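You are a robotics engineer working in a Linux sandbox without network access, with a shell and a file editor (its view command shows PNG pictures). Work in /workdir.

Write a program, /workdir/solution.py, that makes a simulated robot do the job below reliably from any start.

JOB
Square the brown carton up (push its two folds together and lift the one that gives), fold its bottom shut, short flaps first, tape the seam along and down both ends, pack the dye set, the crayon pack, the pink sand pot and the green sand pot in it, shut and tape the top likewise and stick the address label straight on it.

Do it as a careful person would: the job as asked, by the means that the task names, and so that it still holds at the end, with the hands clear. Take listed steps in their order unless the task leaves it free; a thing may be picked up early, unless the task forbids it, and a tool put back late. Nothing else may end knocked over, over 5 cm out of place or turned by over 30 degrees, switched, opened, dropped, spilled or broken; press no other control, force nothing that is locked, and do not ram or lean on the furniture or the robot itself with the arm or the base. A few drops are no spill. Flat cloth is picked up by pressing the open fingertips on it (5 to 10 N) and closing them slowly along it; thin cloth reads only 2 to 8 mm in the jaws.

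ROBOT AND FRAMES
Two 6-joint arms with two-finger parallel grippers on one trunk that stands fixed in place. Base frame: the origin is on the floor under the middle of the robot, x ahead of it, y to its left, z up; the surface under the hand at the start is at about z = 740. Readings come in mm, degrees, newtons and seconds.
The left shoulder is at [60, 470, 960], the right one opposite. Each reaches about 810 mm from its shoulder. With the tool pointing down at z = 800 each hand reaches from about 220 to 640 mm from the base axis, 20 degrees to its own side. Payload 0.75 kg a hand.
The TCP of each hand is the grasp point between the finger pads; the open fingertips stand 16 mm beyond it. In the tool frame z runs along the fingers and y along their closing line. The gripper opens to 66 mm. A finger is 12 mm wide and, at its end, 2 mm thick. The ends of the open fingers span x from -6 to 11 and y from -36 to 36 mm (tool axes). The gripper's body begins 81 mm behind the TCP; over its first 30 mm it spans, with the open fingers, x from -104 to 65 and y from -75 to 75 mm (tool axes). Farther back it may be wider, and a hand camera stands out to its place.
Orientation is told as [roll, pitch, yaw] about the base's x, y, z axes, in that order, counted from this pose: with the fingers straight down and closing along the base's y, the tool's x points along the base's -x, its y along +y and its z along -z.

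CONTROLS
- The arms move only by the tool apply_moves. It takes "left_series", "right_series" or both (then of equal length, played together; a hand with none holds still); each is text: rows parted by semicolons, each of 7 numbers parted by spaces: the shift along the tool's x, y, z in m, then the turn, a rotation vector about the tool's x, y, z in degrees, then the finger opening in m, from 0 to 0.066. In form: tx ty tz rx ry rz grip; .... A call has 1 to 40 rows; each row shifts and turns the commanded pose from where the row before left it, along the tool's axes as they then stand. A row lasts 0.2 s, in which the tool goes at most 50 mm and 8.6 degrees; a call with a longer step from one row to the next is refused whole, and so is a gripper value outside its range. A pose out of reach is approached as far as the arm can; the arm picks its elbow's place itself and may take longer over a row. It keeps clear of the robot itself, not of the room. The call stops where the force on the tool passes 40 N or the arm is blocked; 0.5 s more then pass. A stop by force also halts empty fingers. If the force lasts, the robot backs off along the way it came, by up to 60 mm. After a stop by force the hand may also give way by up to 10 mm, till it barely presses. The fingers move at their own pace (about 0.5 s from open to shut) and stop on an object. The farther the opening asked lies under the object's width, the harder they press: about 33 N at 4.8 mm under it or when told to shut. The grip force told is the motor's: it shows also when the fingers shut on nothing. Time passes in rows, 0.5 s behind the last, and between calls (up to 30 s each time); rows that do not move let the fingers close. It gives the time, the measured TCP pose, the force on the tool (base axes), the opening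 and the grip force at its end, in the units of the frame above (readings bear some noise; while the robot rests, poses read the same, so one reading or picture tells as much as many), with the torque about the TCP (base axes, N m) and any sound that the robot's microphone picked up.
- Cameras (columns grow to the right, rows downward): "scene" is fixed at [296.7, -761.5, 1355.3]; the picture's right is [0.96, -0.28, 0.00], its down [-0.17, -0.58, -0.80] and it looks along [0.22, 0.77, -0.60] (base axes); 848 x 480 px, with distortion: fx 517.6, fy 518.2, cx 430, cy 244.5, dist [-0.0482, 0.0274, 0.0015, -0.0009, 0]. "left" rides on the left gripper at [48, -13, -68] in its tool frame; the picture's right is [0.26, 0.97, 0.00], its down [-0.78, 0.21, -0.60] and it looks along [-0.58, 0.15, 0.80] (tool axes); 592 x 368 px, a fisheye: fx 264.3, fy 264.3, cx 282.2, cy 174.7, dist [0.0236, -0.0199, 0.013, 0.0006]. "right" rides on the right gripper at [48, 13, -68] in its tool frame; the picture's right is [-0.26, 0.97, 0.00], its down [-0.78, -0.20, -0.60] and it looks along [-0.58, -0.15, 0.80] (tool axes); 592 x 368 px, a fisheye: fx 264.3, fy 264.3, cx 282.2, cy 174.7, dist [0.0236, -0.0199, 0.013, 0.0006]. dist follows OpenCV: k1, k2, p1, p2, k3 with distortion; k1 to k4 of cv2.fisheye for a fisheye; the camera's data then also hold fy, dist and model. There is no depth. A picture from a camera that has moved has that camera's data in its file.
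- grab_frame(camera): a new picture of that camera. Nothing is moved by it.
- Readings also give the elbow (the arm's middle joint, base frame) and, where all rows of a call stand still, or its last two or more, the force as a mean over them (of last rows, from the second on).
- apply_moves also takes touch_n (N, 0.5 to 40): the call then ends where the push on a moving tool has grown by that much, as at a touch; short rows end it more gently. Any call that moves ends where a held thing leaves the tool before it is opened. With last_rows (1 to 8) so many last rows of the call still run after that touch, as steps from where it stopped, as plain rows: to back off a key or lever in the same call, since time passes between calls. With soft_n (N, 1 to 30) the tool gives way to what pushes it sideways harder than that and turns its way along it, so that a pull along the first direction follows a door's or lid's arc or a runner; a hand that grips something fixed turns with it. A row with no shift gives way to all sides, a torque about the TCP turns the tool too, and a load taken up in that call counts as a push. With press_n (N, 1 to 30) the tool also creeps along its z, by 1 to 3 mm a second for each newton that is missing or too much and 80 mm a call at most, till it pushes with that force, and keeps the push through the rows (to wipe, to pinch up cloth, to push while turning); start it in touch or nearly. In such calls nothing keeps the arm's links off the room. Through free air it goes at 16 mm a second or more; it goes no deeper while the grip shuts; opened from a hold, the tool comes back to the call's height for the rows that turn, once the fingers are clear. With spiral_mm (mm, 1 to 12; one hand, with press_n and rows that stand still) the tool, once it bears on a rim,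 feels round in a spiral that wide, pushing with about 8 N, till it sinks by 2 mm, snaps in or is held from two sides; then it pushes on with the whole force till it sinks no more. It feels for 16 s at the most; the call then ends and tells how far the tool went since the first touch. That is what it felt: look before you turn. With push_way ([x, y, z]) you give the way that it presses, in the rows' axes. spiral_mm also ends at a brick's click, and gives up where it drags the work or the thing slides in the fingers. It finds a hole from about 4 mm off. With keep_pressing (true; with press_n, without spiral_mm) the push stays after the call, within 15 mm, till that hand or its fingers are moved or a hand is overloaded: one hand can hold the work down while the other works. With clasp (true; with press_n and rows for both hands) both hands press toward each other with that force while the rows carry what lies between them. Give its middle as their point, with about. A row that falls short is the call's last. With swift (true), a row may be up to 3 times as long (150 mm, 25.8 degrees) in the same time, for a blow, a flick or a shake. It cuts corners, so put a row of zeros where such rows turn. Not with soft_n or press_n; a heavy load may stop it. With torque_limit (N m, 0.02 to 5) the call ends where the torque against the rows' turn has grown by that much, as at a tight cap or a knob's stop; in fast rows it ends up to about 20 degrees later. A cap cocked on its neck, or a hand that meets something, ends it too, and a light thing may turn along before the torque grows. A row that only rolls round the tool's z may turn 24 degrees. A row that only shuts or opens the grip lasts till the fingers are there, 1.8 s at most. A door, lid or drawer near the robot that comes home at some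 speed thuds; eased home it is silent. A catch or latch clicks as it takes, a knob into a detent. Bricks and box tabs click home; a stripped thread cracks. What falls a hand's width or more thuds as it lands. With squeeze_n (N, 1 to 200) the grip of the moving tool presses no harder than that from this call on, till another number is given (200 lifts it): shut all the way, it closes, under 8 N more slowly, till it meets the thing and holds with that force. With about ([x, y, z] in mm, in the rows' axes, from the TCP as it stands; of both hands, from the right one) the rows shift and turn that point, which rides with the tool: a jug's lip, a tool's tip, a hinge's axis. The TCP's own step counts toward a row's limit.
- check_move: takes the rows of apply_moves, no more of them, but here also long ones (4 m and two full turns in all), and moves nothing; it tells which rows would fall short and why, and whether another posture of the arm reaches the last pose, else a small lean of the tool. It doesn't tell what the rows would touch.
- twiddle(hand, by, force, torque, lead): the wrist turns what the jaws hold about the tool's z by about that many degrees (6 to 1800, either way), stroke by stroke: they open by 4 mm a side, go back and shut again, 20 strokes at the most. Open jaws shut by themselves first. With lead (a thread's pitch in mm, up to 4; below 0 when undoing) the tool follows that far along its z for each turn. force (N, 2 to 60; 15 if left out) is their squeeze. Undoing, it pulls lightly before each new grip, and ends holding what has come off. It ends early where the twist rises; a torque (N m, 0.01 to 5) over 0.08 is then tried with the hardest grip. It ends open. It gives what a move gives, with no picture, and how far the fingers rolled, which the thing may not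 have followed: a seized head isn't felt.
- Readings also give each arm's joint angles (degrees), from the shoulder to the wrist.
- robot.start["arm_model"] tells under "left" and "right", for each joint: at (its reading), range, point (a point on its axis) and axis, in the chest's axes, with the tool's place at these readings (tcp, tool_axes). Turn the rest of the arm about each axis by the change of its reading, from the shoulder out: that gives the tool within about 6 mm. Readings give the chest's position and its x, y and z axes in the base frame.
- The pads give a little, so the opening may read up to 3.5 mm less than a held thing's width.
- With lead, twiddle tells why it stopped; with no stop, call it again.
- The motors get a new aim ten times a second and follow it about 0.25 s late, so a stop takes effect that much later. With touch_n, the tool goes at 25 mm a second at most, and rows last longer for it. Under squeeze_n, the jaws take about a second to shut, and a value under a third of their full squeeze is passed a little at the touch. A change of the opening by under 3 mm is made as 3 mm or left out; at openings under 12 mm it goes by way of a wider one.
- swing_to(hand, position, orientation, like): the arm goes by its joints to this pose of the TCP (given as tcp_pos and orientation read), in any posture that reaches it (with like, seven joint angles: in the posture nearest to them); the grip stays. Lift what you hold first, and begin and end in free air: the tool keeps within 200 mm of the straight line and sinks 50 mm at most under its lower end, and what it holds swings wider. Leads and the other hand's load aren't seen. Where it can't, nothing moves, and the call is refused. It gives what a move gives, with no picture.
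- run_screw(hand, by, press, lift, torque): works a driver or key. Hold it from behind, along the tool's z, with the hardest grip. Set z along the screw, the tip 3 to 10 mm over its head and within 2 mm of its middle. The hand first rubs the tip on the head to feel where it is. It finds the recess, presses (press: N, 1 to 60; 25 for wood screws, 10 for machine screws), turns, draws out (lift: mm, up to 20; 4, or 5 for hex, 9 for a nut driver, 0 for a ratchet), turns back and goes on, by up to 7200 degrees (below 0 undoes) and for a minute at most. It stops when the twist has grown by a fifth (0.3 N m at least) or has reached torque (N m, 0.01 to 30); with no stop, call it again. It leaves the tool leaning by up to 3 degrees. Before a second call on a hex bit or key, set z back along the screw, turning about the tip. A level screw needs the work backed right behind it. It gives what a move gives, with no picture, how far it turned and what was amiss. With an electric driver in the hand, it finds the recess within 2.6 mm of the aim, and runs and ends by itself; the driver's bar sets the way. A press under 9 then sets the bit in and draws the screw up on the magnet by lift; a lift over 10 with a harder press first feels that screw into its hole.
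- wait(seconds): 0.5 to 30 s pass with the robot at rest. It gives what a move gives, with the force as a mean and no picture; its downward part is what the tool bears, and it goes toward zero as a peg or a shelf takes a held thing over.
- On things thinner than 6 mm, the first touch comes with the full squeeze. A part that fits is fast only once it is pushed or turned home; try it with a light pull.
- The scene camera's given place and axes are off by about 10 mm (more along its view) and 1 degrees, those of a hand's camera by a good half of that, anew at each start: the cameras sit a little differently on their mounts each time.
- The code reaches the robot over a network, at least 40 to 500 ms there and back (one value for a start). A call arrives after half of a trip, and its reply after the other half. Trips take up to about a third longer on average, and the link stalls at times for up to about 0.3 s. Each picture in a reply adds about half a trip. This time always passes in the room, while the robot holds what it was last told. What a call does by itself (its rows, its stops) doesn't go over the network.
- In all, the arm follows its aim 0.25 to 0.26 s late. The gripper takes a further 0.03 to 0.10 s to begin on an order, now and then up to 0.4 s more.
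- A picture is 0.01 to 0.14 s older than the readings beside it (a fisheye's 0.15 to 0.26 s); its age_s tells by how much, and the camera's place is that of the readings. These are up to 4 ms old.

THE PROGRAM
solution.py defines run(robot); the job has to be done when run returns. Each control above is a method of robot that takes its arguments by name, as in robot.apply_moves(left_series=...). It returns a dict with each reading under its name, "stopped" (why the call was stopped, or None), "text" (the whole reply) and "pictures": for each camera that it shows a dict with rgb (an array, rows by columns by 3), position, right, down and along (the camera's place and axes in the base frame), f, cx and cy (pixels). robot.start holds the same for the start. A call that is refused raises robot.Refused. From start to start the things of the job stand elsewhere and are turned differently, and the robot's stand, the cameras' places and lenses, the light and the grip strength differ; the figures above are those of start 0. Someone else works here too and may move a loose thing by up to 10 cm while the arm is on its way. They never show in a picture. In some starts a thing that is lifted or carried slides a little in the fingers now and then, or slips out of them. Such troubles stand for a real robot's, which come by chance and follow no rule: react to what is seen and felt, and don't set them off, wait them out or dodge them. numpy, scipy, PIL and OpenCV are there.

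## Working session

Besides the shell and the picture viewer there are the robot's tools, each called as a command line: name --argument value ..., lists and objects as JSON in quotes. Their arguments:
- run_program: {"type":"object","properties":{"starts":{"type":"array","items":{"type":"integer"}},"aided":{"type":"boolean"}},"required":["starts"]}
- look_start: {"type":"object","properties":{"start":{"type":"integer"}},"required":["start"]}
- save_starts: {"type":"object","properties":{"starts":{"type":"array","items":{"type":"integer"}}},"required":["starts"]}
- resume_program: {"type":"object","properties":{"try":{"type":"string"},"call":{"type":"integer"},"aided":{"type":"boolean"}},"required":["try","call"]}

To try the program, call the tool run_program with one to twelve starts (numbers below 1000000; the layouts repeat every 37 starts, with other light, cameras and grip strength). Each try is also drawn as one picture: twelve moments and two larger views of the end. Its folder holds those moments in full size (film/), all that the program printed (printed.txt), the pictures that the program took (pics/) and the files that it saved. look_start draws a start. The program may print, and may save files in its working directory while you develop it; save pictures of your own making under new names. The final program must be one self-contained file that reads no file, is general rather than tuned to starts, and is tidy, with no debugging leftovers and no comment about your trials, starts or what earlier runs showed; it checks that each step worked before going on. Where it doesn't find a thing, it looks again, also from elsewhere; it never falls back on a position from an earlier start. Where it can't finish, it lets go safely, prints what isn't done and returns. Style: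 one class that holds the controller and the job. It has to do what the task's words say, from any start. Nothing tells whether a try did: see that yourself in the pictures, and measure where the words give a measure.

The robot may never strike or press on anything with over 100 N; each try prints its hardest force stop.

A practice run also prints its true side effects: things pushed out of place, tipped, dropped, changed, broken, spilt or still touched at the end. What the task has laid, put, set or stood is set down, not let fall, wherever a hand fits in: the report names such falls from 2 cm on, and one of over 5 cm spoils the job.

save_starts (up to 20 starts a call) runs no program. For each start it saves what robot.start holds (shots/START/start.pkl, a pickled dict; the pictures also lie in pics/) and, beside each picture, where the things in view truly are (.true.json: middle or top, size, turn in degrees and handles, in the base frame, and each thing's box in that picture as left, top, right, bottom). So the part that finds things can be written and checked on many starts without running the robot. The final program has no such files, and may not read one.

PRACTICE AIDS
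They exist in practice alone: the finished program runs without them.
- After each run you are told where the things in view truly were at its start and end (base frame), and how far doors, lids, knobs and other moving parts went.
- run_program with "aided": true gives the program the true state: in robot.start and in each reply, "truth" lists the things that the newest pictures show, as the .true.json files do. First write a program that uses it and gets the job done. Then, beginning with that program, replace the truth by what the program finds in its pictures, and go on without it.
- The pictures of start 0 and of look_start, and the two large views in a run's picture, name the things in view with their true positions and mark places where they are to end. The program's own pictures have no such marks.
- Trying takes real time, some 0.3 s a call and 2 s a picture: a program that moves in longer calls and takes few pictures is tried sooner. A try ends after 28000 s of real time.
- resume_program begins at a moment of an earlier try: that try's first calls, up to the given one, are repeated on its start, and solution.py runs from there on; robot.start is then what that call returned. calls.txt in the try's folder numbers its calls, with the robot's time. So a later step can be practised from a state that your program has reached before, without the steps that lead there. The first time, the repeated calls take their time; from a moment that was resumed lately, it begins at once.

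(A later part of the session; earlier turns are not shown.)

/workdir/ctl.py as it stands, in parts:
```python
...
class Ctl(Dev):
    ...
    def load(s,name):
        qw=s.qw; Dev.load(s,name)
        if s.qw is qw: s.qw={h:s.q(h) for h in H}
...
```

```bash
cd /workdir; ls; wc -l *.py
```

```text
__pycache__
ctl.py
dry.py
last.sh
lg
lib.py
mont.py
ortho.py
ov.py
pics
runs
shots
solution.py
st
start0
steps.py
v
  114 ctl.py
   37 dry.py
  148 lib.py
    9 mont.py
   33 ortho.py
   13 ov.py
    6 solution.py
  122 steps.py
  482 total
```

```bash
cd /workdir; cat lib.py ctl.py
```

```text
import numpy as np, time, os, pickle, cv2
from scipy.spatial.transform import Rotation as Rot
np.set_printoptions(precision=1,suppress=True,linewidth=200)
R0=np.diag([-1.,1,-1])
def V(*a): return np.array(a,float)
X,Y,Z=np.eye(3)
def unit(v): return np.asarray(v,float)/np.linalg.norm(v)
def ori(o): return Rot.from_euler('xyz',o,degrees=True).as_matrix()@R0
def rpy(R): return Rot.from_matrix(R@R0).as_euler('xyz',degrees=True)
def rot(ax,deg): return Rot.from_rotvec(unit(ax)*np.radians(deg)).as_matrix()
def rvec(R): return np.degrees(Rot.from_matrix(R).as_rotvec())
def frame(z,y=None,x=None):
    z=unit(z)
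    if y is not None:
        x=unit(np.cross(y,z)); y=np.cross(z,x)
    else:
        y=unit(np.cross(z,x)); x=np.cross(y,z)
    return np.column_stack([x,y,z])
LIM=np.array([[-175,175],[-104,70],[2,178],[-175,175],[-105,126],[-175,175]],float)
def ik(h,p,R,flip=False):
    """joint angles (6) ; None when out of reach"""
    if h=='left':
        M=np.diag([1.,-1,1]); p=M@p; R=M@R@M
    w=p-200*R[:,2]-V(60,-470,960)
    q1=np.degrees(np.arctan2(w[1],w[0])); r=np.hypot(w[0],w[1]); d=np.hypot(r,w[2])
    a,b=305.94,300
    if d>a+b-0.5: return None
    el=np.degrees(np.arccos((d*d-a*a-b*b)/(2*a*b)))
    up=np.degrees(np.arctan2(r,w[2]))-np.degrees(np.arccos((a*a+d*d-b*b)/(2*a*d)))
    q2=up-11.31; q3=el+11.31
    F=rot(Z,q1)@rot(Y,q2+q3)
    e=Rot.from_matrix(F.T@R).as_euler('ZYZ',degrees=True)
    if flip: e=V((e[0]+360)%360-180,-e[1],(e[2]+360)%360-180)
    return V(q1,q2,q3,*e)
def fk(h,q):
    F=rot(Z,q[0])@rot(Y,q[1]); e=V(60,-470,960)+F@V(60,0,300)
    F=F@rot(Y,q[2]); w=e+F@V(0,0,300)
    R=F@rot(Z,q[3])@rot(Y,q[4])@rot(Z,q[5]); p=w+200*R[:,2]
    if h=='left':
        M=np.diag([1.,-1,1]); return M@p,M@R@M,M@e,M@w
    return p,R,e,w
def jac(h,q):
    p,R=fk(h,q)[:2];J=np.zeros((6,6))
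    for i in range(6):
        d=q.copy();d[i]+=.01;p1,R1=fk(h,d)[:2];J[:3,i]=(p1-p)/1000/np.radians(.01);J[3:,i]=rvec(R1@R.T)/.01
    return J
KQ=V(72,300,260,70,90,9)
def loaded(h,p,R,F,at=None):
    q=ik(h,p,R);M=np.zeros(3) if at is None else np.cross((at-p)/1000,F)
    return fk(h,q+np.degrees(jac(h,q).T@np.r_[F,M]/KQ))[:2]
CAM={'right':(V(48,13,-68),V(-.26,.97,0),V(-.58,-.15,.8)),'left':(V(48,-13,-68),V(.26,.97,0),V(-.58,.15,.8))}
def cam_axes(c): return np.array([c['right'],c['down'],c['along']],float)
def project(c,P):
    q=(np.atleast_2d(P)-np.array(c['position']))@cam_axes(c).T
    K=np.array([[c['f'],0,c['cx']],[0,c['fy'],c['cy']],[0,0,1.]]);d=np.array(c['dist'],float)
    if c['model']=='fisheye':
        r=np.hypot(q[:,0],q[:,1])+1e-9; t=np.arctan2(r,q[:,2]); td=t*(1+d[0]*t**2+d[1]*t**4+d[2]*t**6+d[3]*t**8)
        return np.column_stack([c['cx']+c['f']*td*q[:,0]/r,c['cy']+c['fy']*td*q[:,1]/r])
    return cv2.projectPoints(q,np.zeros(3),np.zeros(3),K,d)[0][:,0]
def rays(c,uv):
    uv=np.atleast_2d(np.array(uv,float));d=np.array(c['dist'],float)
    if c['model']=='fisheye':
        x=(uv[:,0]-c['cx'])/c['f'];y=(uv[:,1]-c['cy'])/c['fy'];td=np.hypot(x,y)+1e-9;t=td.copy()
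        for _ in range(8): t=td/(1+d[0]*t**2+d[1]*t**4+d[2]*t**6+d[3]*t**8)
        q=np.column_stack([np.sin(t)*x/td,np.sin(t)*y/td,np.cos(t)])
    else:
        K=np.array([[c['f'],0,c['cx']],[0,c['fy'],c['cy']],[0,0,1.]])
        n=cv2.undistortPoints(uv[:,None],K,d)[:,0];q=np.column_stack([n,np.ones(len(n))]);q/=np.linalg.norm(q,axis=1)[:,None]
    return q@cam_axes(c)
def on_plane(c,uv,z):
    r=rays(c,uv);p=np.array(c['position']);return p+r*((z-p[2])/r[:,2])[:,None]
H=('left','right')
def tool(tip,R): return tip-16*R[:,2]
def tilt(d,deg): return -Z*np.cos(np.radians(deg))+unit(d)*np.sin(np.radians(deg))
class Dev:
    def __init__(s,robot):
        import sys; sys.stdout=open('log.txt','w',buffering=1)
        s.robot=robot; s.r=robot.start; s.n=0; s.log=[]
        s.cmd={h:s.pose(h) for h in H}; s.grip={h:66. for h in H}; s.T={}; s.note(s.r)
    def note(s,r):
        for t in r.get('truth',[]) : s.T[t['name']]=t
    def pose(s,h): return V(*s.r[h+'_tcp_pos']),ori(s.r[h+'_orientation'])
    def force(s,h): return V(*s.r[h+'_wrist_force'])
    def q(s,h): return np.delete(V(*s.r[h+'_joint angles']),2)
    def call(s,name,**kw):
        r=getattr(s.robot,name)(**kw); s.n+=1; s.note(r)
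        if 'left_tcp_pos' in r: s.r=r
        return r
    def show(s,hs=H,tag=''):
        for h in hs:
            print(f"[{s.n}] {tag} {h[0]} p={s.pose(h)[0]} e={s.pose(h)[0]-s.cmd[h][0]} eo={rvec(s.pose(h)[1]@s.cmd[h][1].T)} F={s.force(h)} g={s.r[h+'_grip_width']}/{s.r[h+'_grasp_force']}", (s.r['stopped'] or '')[:60], s.r.get('sound',''))
    def path(s,step=30,turn=7,hold=0,quiet=False,**kw):
        """left=/right= lists of (p,R[,grip]) played together"""
        hs=[h for h in H if h in kw]; W={h:kw.pop(h) for h in hs}
        pts={h:[] for h in hs}; cur={h:(*s.cmd[h],s.grip[h]) for h in hs}
        for i in range(len(W[hs[0]])):
            nx={h:tuple(W[h][i][k] if k<len(W[h][i]) and W[h][i][k] is not None else cur[h][k] for k in range(3)) for h in hs}
            n=max(1,int(np.ceil(max(max(np.linalg.norm(nx[h][0]-cur[h][0])/step,np.linalg.norm(rvec(cur[h][1].T@nx[h][1]))/turn) for h in hs)-1e-6)))
            for h in hs:
                rv=np.radians(rvec(cur[h][1].T@nx[h][1]))
                for k in range(1,n+1): pts[h].append((cur[h][0]+(nx[h][0]-cur[h][0])*k/n,cur[h][1]@Rot.from_rotvec(rv*k/n).as_matrix(),nx[h][2]))
            cur=nx
        for h in hs: pts[h]+=[pts[h][-1]]*hold
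        for h in hs:
            for p1,R1,g in pts[h]:
                q=ik(h,p1,R1)
                if q is None or q[1]>70 or q[2]>178 or q[4]>126: raise RuntimeError(f'unreachable {h} {p1} {rpy(R1)} {q}')
        for a in range(0,len(pts[hs[0]]),40):
            ser={}
            for h in hs:
                rows=[];p,R=s.cmd[h]
                for p1,R1,g in pts[h][a:a+40]:
                    rows.append(' '.join('%.6f'%v for v in [*(R.T@(p1-p)/1000),*rvec(R.T@R1),g/1000])); p,R=p1,R1
                ser[h+'_series']=';'.join(rows); s.cmd[h]=(p,R); s.grip[h]=g
            r=s.call('apply_moves',**ser,**kw)
            if not quiet: s.show(hs)
            for h in hs: s.log.append((h,s.cmd[h],s.q(h),s.force(h),V(*s.r[h+'_ft_torque']),bool(r['stopped']) or bool(kw)))
            pickle.dump(s.log,open('data.pk','wb'))
            extra=[k for k in r if not any(k.startswith(x) for x in('left_','right_','chest','left joints','right joints')) and k not in('stopped','text','time_s','truth','pictures','stops so far') and not k.startswith('stopped in')]
            if extra: print('    ',str({k:r[k] for k in extra})[:250])
            if any('out of reach' in k for k in extra): r['stopped']=r['stopped'] or 'short'
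            if r['stopped'] or 'press_n' in kw or 'soft_n' in kw:
                for h in hs: s.cmd[h]=s.pose(h)
                if r['stopped']: return r
        return r
    def go(s,h,p=None,R=None,g=None,**kw): return s.path(**{h:[(p,R,g)]},**kw)
    def by(s,h,d,**kw): return s.go(h,s.cmd[h][0]+V(*d),**kw)
    def settle(s,h,p,n=2,tol=1.5):
        for i in range(n):
            e=p-s.pose(h)[0]
            if np.linalg.norm(e)<tol: break
            s.by(h,e)
    def touch(s,h,d,n=5,step=4,**kw):
        r=s.by(h,d,step=step,touch_n=n,**kw); return s.pose(h)[0] if r['stopped'] else None
    def pic(s,cam,tag=None):
        r=s.call('grab_frame',camera=cam); c=r['pictures'][cam]
        name=f'{s.n:03d}_{cam}'+('_'+tag if tag else '')
        pickle.dump((c,r.get('truth'),{k:v for k,v in s.r.items() if k not in('pictures','truth')}),open(name+'.pkl','wb'))
        return c
    def carton(s):
        o=[]
        for k,t in s.T.items():
            if k.startswith('brown carton ') and 'now' in t: o.append(f"{''.join(w[0] for w in k.split()[2:])}={t['now']:.0f}")
        t=s.T.get('brown carton',{}); print('    carton',t.get('centre'),t.get('yaw'),t.get('tilt'),' '.join(sorted(o)))
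    def save(s,name):
        pickle.dump({k:v for k,v in s.__dict__.items() if k not in('robot',)},open(f'/workdir/st/{name}.pkl','wb')); print('SAVED',name,'call',s.n,os.getcwd())
    def load(s,name):
        s.__dict__.update(pickle.load(open(f'/workdir/st/{name}.pkl','rb')))
from lib import *
LAG=V(.17,.58,.36,.2,.2,.25); BIAS=V(0,-.25,0,0,0,0)
def slerp(A,B,t): return A@Rot.from_rotvec(np.radians(rvec(A.T@B))*t).as_matrix()
def iknear(h,p,R,near):
    q=ik(h,p,R)
    if q is None: return None
    c=[q,q*V(1,1,1,1,-1,1)+V(0,0,0,180,0,180)]; c=[near+(x-near+180)%360-180 for x in c]
    return min(c,key=lambda x:np.abs(x-near)[3:].sum())
class W:
    def __init__(s,p=None,R=None,g=None,F=None): s.p,s.R,s.g,s.F=p,R,g,F
class Ctl(Dev):
    def __init__(s,robot):
        Dev.__init__(s,robot)
        s.want={h:s.pose(h) for h in H}; s.qw={h:s.q(h) for h in H}; s.F={h:np.zeros(3) for h in H}; s.way={h:np.zeros(6) for h in H}; s.trim={h:BIAS.copy() for h in H}
    def show(s,hs=H,tag=''):
        for h in hs:
            print(f"[{s.n}|{s.r['time_s']:.0f}] {tag} {h[0]} p={s.pose(h)[0]} e={s.pose(h)[0]-s.want[h][0]} eo={rvec(s.pose(h)[1]@s.want[h][1].T)} F={s.force(h)} g={s.r[h+'_grip_width']}/{s.r[h+'_grasp_force']}", (s.r['stopped'] or '')[:60], s.r.get('sound',''))
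    def joints(s,h,p,R,near=None):
        near=s.qw[h] if near is None else near
        q=iknear(h,p,R,near)
        if q is None or (q<LIM[:,0]).any() or (q>LIM[:,1]).any(): raise RuntimeError(f'unreachable {h} {p} {rpy(R)} {q}')
        return q
    def swing(s,h,p,R,flip=False):
        q=ik(h,p,R,flip); print('swing',s.q(h),'->',q)
        r=s.call('swing_to',hand=h,position=[float(x) for x in p],orientation=[float(x) for x in rpy(R)],like=[float(x) for x in np.insert(q,2,0)])
        s.reset(h); s.want[h]=s.cmd[h]=(p,R); s.show([h]); print(s.q(h))
    def move(s,step=30,turn=6,hold=0,quiet=False,fstep=6,comp=True,**kw):
        hs=[h for h in H if h in kw]; Ws={h:kw.pop(h) for h in hs}
        Ws={h:w if isinstance(w,list) else [w] for h,w in Ws.items()}
        n=max(len(w) for w in Ws.values()); Ws={h:w+[W()]*(n-len(w)) for h,w in Ws.items()}
        cur={h:(*s.want[h],s.grip[h],s.F[h]) for h in hs}; pts={h:[] for h in hs}
        qs={h:s.qw[h] for h in hs}
        for i in range(n):
            nx={h:tuple(c if v is None else v for v,c in zip((Ws[h][i].p,Ws[h][i].R,Ws[h][i].g,Ws[h][i].F),cur[h])) for h in hs}
            tw={}; sw={}
            for h in hs:
                a,b=cur[h],nx[h]; D=a[1].T@b[1]; c=np.cross(Z,D[:,2]); an=np.degrees(np.arctan2(np.linalg.norm(c),D[2,2]))
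                sw[h]=unit(c)*an if an>1e-6 else np.zeros(3); t0=rvec(Rot.from_rotvec(np.radians(sw[h])).as_matrix().T@D)[2]
                for t in (t0,t0-360*np.sign(t0)):
                    q=qs[h]
                    for u in np.linspace(0,1,2+int((an+abs(t))/15))[1:]:
                        q1=iknear(h,a[0]+(b[0]-a[0])*u,a[1]@Rot.from_rotvec(np.radians(sw[h]*u)).as_matrix()@rot(Z,t*u),q); q=q if q1 is None else q1
                    if abs(q[5])<175: break
                tw[h]=t; qs[h]=q
            m=max(1,int(np.ceil(max(max(np.linalg.norm(nx[h][0]-cur[h][0])/step,np.hypot(np.linalg.norm(sw[h]),tw[h])/turn,np.linalg.norm(nx[h][3]-cur[h][3])/fstep) for h in hs)-1e-6)))
            for h in hs:
                a,b=cur[h],nx[h]
                for k in range(1,m+1): t=k/m; pts[h].append((a[0]+(b[0]-a[0])*t,a[1]@Rot.from_rotvec(np.radians(sw[h]*t)).as_matrix()@rot(Z,tw[h]*t),b[2],a[3]+(b[3]-a[3])*t))
            cur=nx
        seq={}
        for h in hs:
            q0=s.joints(h,*s.want[h]); way=s.way[h]; seq[h]=[]
            for p,R,g,F in pts[h]+[pts[h][-1]]*hold:
                q=s.joints(h,p,R,q0); way=np.clip(way+(q-q0)/.12,-1,1) if comp else way; q0=q
                qc=q+s.trim[h]+way*LAG+(np.degrees(jac(h,q)[:3].T@F/KQ) if F.any() else 0)
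                seq[h].append((*fk(h,qc)[:2],g,(p,R),F,way,q))
        rows={h:[] for h in hs}; last={h:s.cmd[h] for h in hs}
        for i in range(len(seq[hs[0]])):
            m=int(max(max(np.linalg.norm(seq[h][i][0]-last[h][0])/49,np.linalg.norm(rvec(last[h][1].T@seq[h][i][1]))/8.4) for h in hs))+1
            for h in hs:
                e=seq[h][i]
                for k in range(1,m+1): rows[h].append((last[h][0]+(e[0]-last[h][0])*k/m,slerp(last[h][1],e[1],k/m),*e[2:]))
                last[h]=e[:2]
        for a in range(0,len(rows[hs[0]]),40):
            ser={}
            for h in hs:
                txt=[];p,R=s.cmd[h]
                for p1,R1,g,want,F,way,q in rows[h][a:a+40]:
                    txt.append(' '.join('%.6f'%v for v in [*(R.T@(p1-p)/1000),*rvec(R.T@R1),g/1000])); p,R=p1,R1
                ser[h+'_series']=';'.join(txt); s.cmd[h]=(p,R); s.grip[h]=g; s.want[h]=want; s.F[h]=F; s.way[h]=way; s.qw[h]=q
            r=s.call('apply_moves',**ser,**kw)
            if not quiet or r['stopped']: s.show(hs)
            extra=[k for k in r if not any(k.startswith(x) for x in('left_','right_','chest','left joints','right joints')) and k not in('stopped','text','time_s','truth','pictures','stops so far') and not k.startswith('stopped in')]
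            if extra: print('    ',str({k:r[k] for k in extra})[:250])
            if any('out of reach' in k for k in extra): r['stopped']=r['stopped'] or 'short'
            if r['stopped'] or 'press_n' in kw or 'soft_n' in kw:
                for h in hs: s.reset(h)
                if r['stopped']: return r
        return r
    def reset(s,h):
        s.cmd[h]=s.want[h]=s.pose(h); s.qw[h]=s.q(h); s.F[h]=np.zeros(3); s.way[h]=np.zeros(6)
    def go(s,h,p=None,R=None,g=None,F=None,**kw): return s.move(**{h:W(p,R,g,F)},**kw)
    def by(s,h,d,g=None,F=None,**kw): return s.go(h,s.want[h][0]+V(*d),g=g,F=F,**kw)
    def settle(s,hs=H,n=2,tol=1.2,quiet=True):
        if isinstance(hs,str): hs=[hs]
        for i in range(n):
            todo=[h for h in hs if np.linalg.norm(s.pose(h)[0]-s.want[h][0])>tol]
            if not todo: break
            for h in todo:
                e=s.joints(h,*s.want[h])-iknear(h,*s.pose(h),s.qw[h]); big=np.abs(e)>.08
                s.trim[h]=s.trim[h]+np.where(big,e,0); s.way[h]=np.where(big,np.sign(e),s.way[h])
            s.move(**{h:W() for h in todo},quiet=quiet,hold=1)
    def touch(s,h,d,n=5,step=4,**kw):
        r=s.by(h,d,step=step,touch_n=n,**kw); return s.pose(h)[0] if r['stopped'] else None
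    def load(s,name):
        qw=s.qw; Dev.load(s,name)
        if s.qw is qw: s.qw={h:s.q(h) for h in H}
    def C(s):
        t=s.T['brown carton']; a=rot(Z,t['yaw'])@X; return V(*t['centre']),a
    def gunpose(s):
        t=s.T['red tape gun']; G=V(*t['centre']); hd=V(*t['handles'][0])-G
        from scipy.optimize import least_squares
        R0_=s.pose('right')[1]@s.Rtg
        def f(x):
            R=Rot.from_rotvec(x).as_matrix()@R0_
            return np.r_[R@V(-93.4,-17,0)-hd,(np.degrees(np.arccos(R[2,2]))-t['tilt']),np.hypot(*R[:2,0])*((np.degrees(np.arctan2(R[1,0],R[0,0]))-t['yaw']+180)%360-180)]
        R=Rot.from_rotvec(least_squares(f,np.zeros(3)).x).as_matrix()@R0_
        return G,R
    def gunfix(s,tag=''):
        G,R=s.gunpose(); p,T=s.pose('right'); ro=G+R@V(141,-50,0)
        print('   gun',tag,'roller',ro,'in tool',T.T@(ro-p),'slip(u,v,w)',rvec(s.Rtg.T@T.T@R),'alpha %.0f'%np.degrees(np.arcsin(-R[2,0])),'w',np.round(R[:,2]*57.3))
        return T.T@(ro-p),T.T@R
def gunR(d,al):
    u=-(np.cos(np.radians(al))*d+np.sin(np.radians(al))*Z); w=np.cross(Z,d); return np.column_stack([u,np.cross(w,u),w])
```

```bash
cd /workdir; cat steps.py solution.py dry.py lg last.sh
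```

```text
from ctl import *
def square(s,bl=30,br=42,Fc=22,Fd=15,top=95):
    C,a=s.C(); C[2]=740
    L=C-110*a; Rr=C+260*a
    RL=frame(tilt(a,bl),x=-a); RR=frame(tilt(-a,br),x=a)
    s.move(left=W(tool(L-22*a+50*Z,RL),RL,66),right=W(tool(Rr+22*a+50*Z,RR),RR,66),quiet=True)
    s.move(left=W(tool(L-22*a+25*Z,RL)),right=W(tool(Rr+22*a+25*Z,RR)),step=10,quiet=True)
    for h in H: s.touch(h,-35*Z)
    s.move(left=W(s.want['left'][0]+15*a,F=-2*Z),right=W(s.want['right'][0]-20*a,F=-2*Z),step=4,quiet=True)
    s.move(left=[W(F=-Fd*Z),W(F=-Fd*Z+(Fc-8)*a)],right=[W(),W(F=-Fc*a)],fstep=4,quiet=True)
    p0=s.want['right'][0]
    def arc(t): t=np.radians(t); return p0+150*((np.cos(t)-1)*a+(np.sin(t)-.035)*Z)
    s.move(right=W(arc(12)),step=4,quiet=True);s.carton()
    s.move(right=[W(arc(20),F=-12*a),W(arc(30),F=-6*a)],left=W(F=-10*Z+4*a),step=8,quiet=True)
    s.move(right=[W(arc(38),F=-3*a-Z),W(arc(45))],left=W(F=-2*Z),step=10,quiet=True)
    tip=s.want['left'][0]+16*RL[:,2]; RL2=frame(tilt(a,55),x=-a)
    s.move(left=W(tool(tip+8*Z,RL2),RL2,F=0*Z),turn=4,quiet=True)
    s.move(right=[W(arc(t)) for t in np.linspace(53,top,6)],step=12,quiet=True);s.carton()
    s.call('wait',seconds=10)
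    s.move(right=[W(arc(t),F=0*Z) for t in np.linspace(top-8,45,6)]+[W(arc(45)+30*a)],step=15,quiet=True)
    s.move(left=[W(s.want['left'][0]+20*Z-10*a),W(s.want['left'][0]+200*Z-40*a,RL)],right=W(s.want['right'][0]+100*Z+20*a),quiet=True);s.carton()
def ang(s,n): return s.T['brown carton '+n]['now']
def standup(s,End=V(455,-100,0)):
    C,a=s.C(); C[2]=740; b=rot(Z,-90)@a; th=np.radians(ang(s,'left wall')); zb=5+150*np.sin(th)
    E=C+(150*np.cos(th)-50)*a+124*b+zb*Z
    Rf=frame(-b,x=a); Rp=lambda g: rot(-a,g)@Rf; R=Rp(35)
    s.move(right=[W(E+130*Z+60*a,Rp(80)),W(tool(E-7*b+80*Z,R),R),W(tool(E-7*b+14*Z,R))],quiet=True)
    s.go('right',tool(E-28*b,R),step=12); P=tool(E-34*b+26*Z,R); s.go('right',P,g=0,step=8); s.carton()
    pts=[]
    for g in np.linspace(42,90,6):
        t=(g-35)/55; p=P+(End-P)*t; gg=np.radians(90*t**.7); p[2]=740+233*np.sin(gg)+(P[2]-740)*np.cos(gg)+8; pts.append(W(p,Rp(g)))
    for k in (0,2,4): s.move(right=pts[k:k+2],step=15,turn=4); s.carton()
def geo(s):
    """standing carton: corner B (back-left), a along back wall to the right, f outward of back wall"""
    t=s.T['brown carton back wall']; a=rot(Z,s.T['brown carton']['yaw'])@X; f=rot(Z,90)@a
    c=V(*t['centre']); c[2]=0; return c-110*a-1.75*f,a,f
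def box(s):
    """standing carton: centre M, a, f from the truth"""
    t=s.T['brown carton']; a=rot(Z,t['yaw'])@X; f=rot(Z,90)@a
    M=(V(*t['centre'])+V(*s.T['brown carton back wall']['centre']))/2; M[2]=0; return M,a,f
def best(s,h,p,z,x):
    """of the two tool frames with this z and +-x, the one with the smaller wrist roll"""
    c=[frame(z,x=k*x) for k in(1,-1)]
    return min(c,key=lambda R:abs(ik(h,p,R)[5]) if ik(h,p,R) is not None else 999)
def shortflaps(s,zh,top=120,hold=10):
    M,a,f=box(s); out={'left':-a,'right':a}; R={h:best(s,h,M+110*out[h]+zh*Z,tilt(-out[h],40),Z) for h in H}
    def wp(h,ph,r,off):
        p=np.radians(ph); d=np.cos(p)*Z-np.sin(p)*out[h]; n=np.sin(p)*Z+np.cos(p)*out[h]
        return W(tool(M+110*out[h]+zh*Z+r*d+off*n,R[h]),R[h],50)
    s.move(**{h:[wp(h,0,130,50),wp(h,0,58,30)] for h in H},quiet=True)
    s.move(**{h:[wp(h,0,58,8),wp(h,15,56,8),wp(h,30,52,8)] for h in H},step=8); s.carton()
    s.move(**{h:[wp(h,50,48,8),wp(h,70,44,8),wp(h,90,40,8)] for h in H},step=8); s.carton()
    s.move(**{h:[wp(h,105,38,8),wp(h,top,38,8)] for h in H},step=8); s.carton()
    s.call('wait',seconds=hold); s.carton()
    s.move(**{h:[wp(h,90,40,8),wp(h,45,50,8),wp(h,10,110,30)] for h in H},step=20,quiet=True); s.carton()
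def flapW(s,h,hinge,out,ph,r,off,R,g=None,F=None):
    p=np.radians(ph); d=np.cos(p)*Z-np.sin(p)*out; n=np.sin(p)*Z+np.cos(p)*out
    return W(tool(hinge+r*d+off*n,R),R,g,F)
def back(s):
    c=V(*s.T['brown carton back wall']['centre']); c[2]=0; a=rot(Z,s.T['brown carton']['yaw'])@X; f=rot(Z,90)@a
    return c-76.75*f,a,f
def carry(s,h,M2,yaw,lift=2):
    M,a,f=back(s); p,R=s.want[h]; Q=rot(Z,yaw-s.T['brown carton']['yaw'])
    s.move(**{h:[W(p+lift*Z),W(M2+Q@(p-M)+lift*Z,Q@R),W(M2+Q@(p-M)-1*Z)]},turn=4,step=15); s.carton()
    if os.environ.get('DRY'): s.T['brown carton']['yaw']=yaw; s.T['brown carton back wall']['centre']=M2+76.75*Q@f
def closerest(s,zh):
    """R pinches the back flap, left short flap is set. zh = hinge of the short flaps"""
    M,a,f=back(s); RL=frame(tilt(a,45),x=-Z); tip=M+77*f-75*a+(zh+52)*Z
    s.move(left=[W(tool(tip+70*Z-20*a,RL),RL,50),W(tool(tip,RL))],step=20); s.settle('left'); s.go('left',g=0,hold=1); s.carton()
    s.go('right',g=40,hold=2,quiet=True); s.go('right',s.want['right'][0]+45*Z,rot(a,12)@s.want['right'][1],quiet=True); s.carton()
    M,a,f=back(s); hr=M+110*a+zh*Z; RR=best(s,'right',hr,tilt(-a,42),Z)
    wr=lambda ph,r=55,off=7: flapW(s,'right',hr,a,ph,r,off,RR,56)
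    s.move(right=[wr(0,105,-10),wr(0,100,25),wr(0,60,25)],quiet=True)
    for ph in (10,30,50,70,90,112):
        s.move(right=wr(ph),step=8); s.carton()
    s.call('wait',seconds=10); s.carton()
    s.move(right=[wr(70),wr(30,100)],quiet=True); s.carton(); s.save('shorts')
    M,a,f=back(s); hg=M-75*f+10*a+(zh+4)*Z; RF=best(s,'right',hg,tilt(f,35),Z)
    w=lambda ph,r=50,off=7: flapW(s,'right',hg,-f,ph,r,off,RF,56)
    s.move(right=[W(s.want['right'][0]+20*Z),w(0,110,30),w(0,55,25)],quiet=True)
    for ph in (10,30,50,70,90):
        s.move(right=w(ph),step=8); s.carton()
    s.go('right',F=-6*Z); s.carton(); s.save('front')
    s.go('left',g=66,hold=2,quiet=True)
    M,a,f=back(s); hb=M+75*f-75*a+(zh+4)*Z
    wl=lambda ph,r=48,off=5: flapW(s,'left',hb-33*f,f,ph,r,off,RL,66)
    for ph,r in ((0,52),(20,52),(40,50),(60,46),(80,42),(90,42)):
        s.move(left=wl(ph,r),step=8); s.carton()
    s.go('left',F=-10*Z); s.carton()
    s.move(right=W(s.want['right'][0]+100*Z-50*f,F=0*Z),quiet=True); s.carton()
def overbend(s,h,side,zh,k=1,hold=8):
    M,a,f=back(s); hr=M+110*side*a+zh*Z+25*k*f; RR=frame(tilt(k*f,10),x=-k*f)
    wr=lambda ph,r=45,off=6: flapW(s,h,hr,side*a,ph,r,off,RR,0)
    s.move(**{h:[wr(40,125),wr(50,55,25)]},quiet=True); s.settle(h)
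    for ph in (90,115,140,165):
        s.move(**{h:wr(ph)},step=8); s.carton()
    s.call('wait',seconds=hold); s.carton()
    s.move(**{h:[wr(130),wr(100),wr(80,50,40),wr(40,125)]},step=20,quiet=True); s.carton()
def turnbox(s,zh,M2,yaw):
    M,a,f=back(s); tip=M-77*f+(zh+50)*Z; R=best(s,'right',tip,-Z,a)
    s.move(right=[W(tool(tip+70*Z,R),R,50),W(tool(tip,R))],step=20,quiet=True); s.go('right',g=0,hold=1)
    carry(s,'right',M2,yaw); s.go('right',g=50,hold=1,quiet=True); s.by('right',55*Z,quiet=True); s.carton()
def longflaps(s,zh):
    M,a,f=back(s); out={'left':f,'right':-f}; hg={h:M+75*out[h]+30*a+(zh+4)*Z for h in H}
    RL={h:best(s,h,hg[h],tilt(-out[h],45),Z) for h in H}
    w=lambda h,ph,r=52,off=7,F=0: flapW(s,h,hg[h],out[h],ph,r,off,RL[h],60,-F*(np.cos(np.radians(ph))*out[h]+np.sin(np.radians(ph))*Z))
    s.move(**{h:[w(h,0,115,40),w(h,0,58,30)] for h in H},quiet=True)
    for ph,F in ((0,0),(10,5),(30,7),(50,7),(70,7),(88,8)):
        s.move(**{h:w(h,ph,F=F) for h in H},step=8); s.carton()
    s.call('wait',seconds=8); s.carton()
    M,a,f=back(s); RT=frame(tilt(rot(Z,-30)@a,52),x=-Z); tip=M-65*a+(zh+7)*Z
    s.move(left=[w('left',60),w('left',40,60,20),W(tool(tip+75*Z+5*f,RT),RT,66)],quiet=True); s.carton(); s.settle('left')
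    s.move(left=W(tool(tip+5*Z+5*f,RT),F=-5*Z),step=10); s.carton(); s.go('left',F=-12*Z); s.carton()
    s.move(right=[W(s.want['right'][0]+30*Z,F=0*Z),W(s.want['right'][0]+100*Z-80*f)],quiet=True); s.carton()
def pickgun(s):
    R=ori([0,25,10]); s.go('right',V(420,-500,960),R,quiet=True); s.pic('right')
    t=s.T['red tape gun']; G=V(*t['centre']); u=rot(Z,t['yaw'])@X; v=np.cross(Z,u); Rg=np.column_stack([u,v,Z])
    R=frame(tilt(u,28),y=v); P=G-40*u-17*v; P[2]=746; P=tool(P,R); s.gunhome=(P,R)
    s.Rtg=frame(tilt(u,34),y=v).T@Rg
    s.go('right',P+70*Z,R,g=50,quiet=True); s.settle('right')
    s.go('right',P,step=15); s.go('right',g=0); s.gunfix()
    s.by('right',150*Z,F=4*Z,step=15); s.gunfix()
import sys; sys.path.insert(0,'/workdir')
from steps import *
def run(robot):
    s=Ctl(robot); s.load('bothover'); zh=908
    turnbox(s,zh,V(385,-140,0),-10)
    longflaps(s,zh); s.pic('scene'); s.save('closed')
"""kinematic dry run of solution.py: python3 dry.py [start|state]"""
import sys,pickle,json,runpy,os,copy
sys.path.insert(0,'/workdir')
from ctl import *
class Mock:
    class Refused(Exception): pass
    def __init__(s,arg):
        s.shot=pickle.load(open('/workdir/shots/9/start.pkl','rb'))
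        if arg.isdigit():
            s.shot=pickle.load(open(f'/workdir/shots/{arg}/start.pkl','rb')); s.start=dict(s.shot); T={}
            for c in ('scene','left','right'):
                for t in json.load(open(f'/workdir/shots/{arg}/pics/000_{c}.true.json'))['things']: T[t['name']]=t
            s.start['truth']=list(T.values())
        else:
            d=pickle.load(open(f'/workdir/st/{arg}.pkl','rb')); s.start=d['r']; s.start['truth']=list(d['T'].values())
        s.r=dict(s.start); s.r['stopped']=None; s.r.pop('truth')
        s.P={h:(V(*s.r[h+'_tcp_pos']),ori(s.r[h+'_orientation'])) for h in H}
        if not arg.isdigit(): s.P=dict(d['cmd'])
        s.Q={h:np.delete(V(*s.r[h+'_joint angles']),2) for h in H}
    def apply_moves(s,**kw):
        s.r=dict(s.r); n=0
        for h in H:
            if h+'_series' in kw:
                p,R=s.P[h]; rows=kw[h+'_series'].split(';'); n=len(rows)
                for row in rows:
                    v=V(*map(float,row.split())); p=p+R@v[:3]*1000; R=R@Rot.from_rotvec(np.radians(v[3:6])).as_matrix(); s.Q[h]=iknear(h,p,R,s.Q[h])
                s.P[h]=(p,R); s.r[h+'_tcp_pos']=list(p); s.r[h+'_orientation']=list(rpy(R)); s.r[h+'_joint angles']=list(np.insert(s.Q[h],2,0))
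        s.r['time_s']+=n*.2+.8
        return s.r
    def wait(s,seconds): s.r['time_s']+=seconds; return s.r
    def grab_frame(s,camera): return {'pictures':{camera:s.shot['pictures'][camera]}}
os.makedirs('/tmp/dry',exist_ok=True); os.chdir('/tmp/dry')
os.environ['DRY']='1'
Dev.save=lambda s,n:None
m=Mock(sys.argv[1] if len(sys.argv)>1 else '9')
runpy.run_path('/workdir/solution.py')['run'](m)
print('dry ok, time',m.r['time_s'],file=sys.stderr)
#!/bin/bash
cat $(bash /workdir/last.sh)/log.txt
ls -d /workdir/runs/* | sort -V | tail -${1:-1} | head -1
```

```bash
cd /workdir
ls runs/037_start9 runs/037_start9/pics runs/037_start9/film v | head -100; python3 -c "
import pickle
d=pickle.load(open('st/closed.pkl','rb'))
for k,t in d['T'].items(): print(t)
"
```

```text
runs/037_start9:
124_scene.pkl
calls.txt
film
film.png
log.txt
pics
printed.txt
solution.py

runs/037_start9/film:
00_219s.png
01_231s.png
02_231s.png
03_245s.png
04_245s.png
05_267s.png
06_267s.png
07_286s.png
08_286s.png
09_297s.png
10_297s.png
11_297s.png

runs/037_start9/pics:
164_scene.json
164_scene.png

v:
a.png
b.png
c.png
{'name': 'brown carton', 'centre': [361.0, -223.0, 864.0], 'size': [220.0, 96.0, 4.0], 'yaw': -13.0, 'tilt': 90, 'foot_top_z': [816.0, 912.0]}
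{'name': 'dye set', 'centre': [321.0, 134.0, 756.0], 'size': [100.0, 50.0, 32.0], 'yaw': 102.0, 'tilt': 0, 'foot_top_z': [740.0, 772.0]}
{'name': 'brown carton inside', 'top': [378.0, -148.0, 906.0], 'size': [208.0, 138.0], 'yaw': -13.0}
{'name': 'crayon pack', 'centre': [461.0, 194.0, 751.0], 'size': [92.0, 52.0, 22.0], 'yaw': 107.0, 'tilt': 0, 'foot_top_z': [740.0, 762.0]}
{'name': 'sand pot', 'centre': [422.0, 339.0, 759.0], 'size': [50.0, 50.0, 38.0], 'yaw': -13.0, 'tilt': 0, 'foot_top_z': [740.0, 778.0]}
{'name': 'address label', 'centre': [611.0, 151.0, 815.0], 'size': [76.0, 114.0, 0.0], 'yaw': -103.0, 'tilt': 0, 'foot_top_z': [814.0, 816.0]}
{'name': 'brown carton left bottom flap', 'centre': [309.0, -134.0, 908.0], 'handles': [[345.0, -119.0, 907.0]], 'moves': 'turns', 'axis': [0.27, 0.96, 0.0], 'pivot': [273.0, -124.0, 908.0], 'now': 90.8, 'shut_open': [90.0, 0.0]}
{'name': 'brown carton front bottom flap', 'centre': [370.0, -186.0, 912.0], 'handles': [[342.0, -149.0, 912.0]], 'moves': 'turns', 'axis': [-0.97, 0.22, 0.0], 'pivot': [361.0, -223.0, 912.0], 'now': 90.3, 'shut_open': [90.0, 0.0]}
{'name': 'brown carton left wall', 'centre': [273.0, -124.0, 864.0], 'moves': 'turns', 'axis': [0.0, 0.0, 1.0], 'pivot': [295.0, -52.0, 864.0], 'now': 87.4, 'shut_open': [90.0, 0.0]}
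{'name': 'brown carton back bottom flap', 'centre': [394.0, -112.0, 912.0], 'handles': [[422.0, -149.0, 912.0]], 'moves': 'turns', 'axis': [0.97, -0.22, 0.0], 'pivot': [402.0, -75.0, 912.0], 'now': 90.3, 'shut_open': [90.0, 0.0]}
{'name': 'brown carton left top flap', 'centre': [272.0, -124.0, 782.0], 'handles': [[271.0, -123.0, 752.0]], 'moves': 'turns', 'axis': [-0.27, -0.96, 0.0], 'pivot': [273.0, -124.0, 820.0], 'now': -1.2, 'shut_open': [90.0, 0.0]}
{'name': 'brown carton back wall', 'centre': [402.0, -75.0, 864.0], 'moves': 'turns', 'axis': [0.0, 0.0, 1.0], 'pivot': [509.0, -102.0, 864.0], 'now': 92.6, 'shut_open': [90.0, 0.0]}
{'name': 'brown carton front top flap', 'centre': [362.0, -222.0, 778.0], 'handles': [[362.0, -220.0, 748.0]], 'moves': 'turns', 'axis': [0.97, -0.22, 0.0], 'pivot': [361.0, -223.0, 816.0], 'now': 2.4, 'shut_open': [90.0, 0.0]}
{'name': 'brown carton right bottom flap', 'centre': [454.0, -164.0, 907.0], 'handles': [[419.0, -179.0, 906.0]], 'moves': 'turns', 'axis': [-0.27, -0.96, 0.0], 'pivot': [491.0, -174.0, 908.0], 'now': 91.8, 'shut_open': [90.0, 0.0]}
{'name': 'brown carton right wall', 'centre': [491.0, -174.0, 864.0], 'moves': 'turns', 'axis': [0.0, 0.0, 1.0], 'pivot': [469.0, -246.0, 864.0], 'now': 87.4, 'shut_open': [90.0, 0.0]}
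{'name': 'brown carton right top flap', 'centre': [490.0, -174.0, 782.0], 'handles': [[490.0, -174.0, 752.0]], 'moves': 'turns', 'axis': [0.27, 0.96, 0.0], 'pivot': [491.0, -174.0, 820.0], 'now': 0.8, 'shut_open': [90.0, 0.0]}
{'name': 'red tape gun', 'centre': [444.0, -496.0, 769.0], 'size': [307.0, 125.0, 58.0], 'yaw': 10.0, 'tilt': 0, 'foot_top_z': [740.0, 798.0], 'handles': [[355.0, -529.0, 769.0]]}
{'name': 'brown carton back top flap', 'centre': [402.0, -74.0, 778.0], 'handles': [[402.0, -74.0, 748.0]], 'moves': 'turns', 'axis': [-0.97, 0.22, 0.0], 'pivot': [402.0, -75.0, 816.0], 'now': -1.0, 'shut_open': [90.0, 0.0]}
{'name': 'label feeder', 'centre': [637.0, 145.0, 777.0], 'size': [120.0, 118.0, 75.0], 'yaw': -103.0, 'tilt': 0, 'foot_top_z': [740.0, 815.0]}
```

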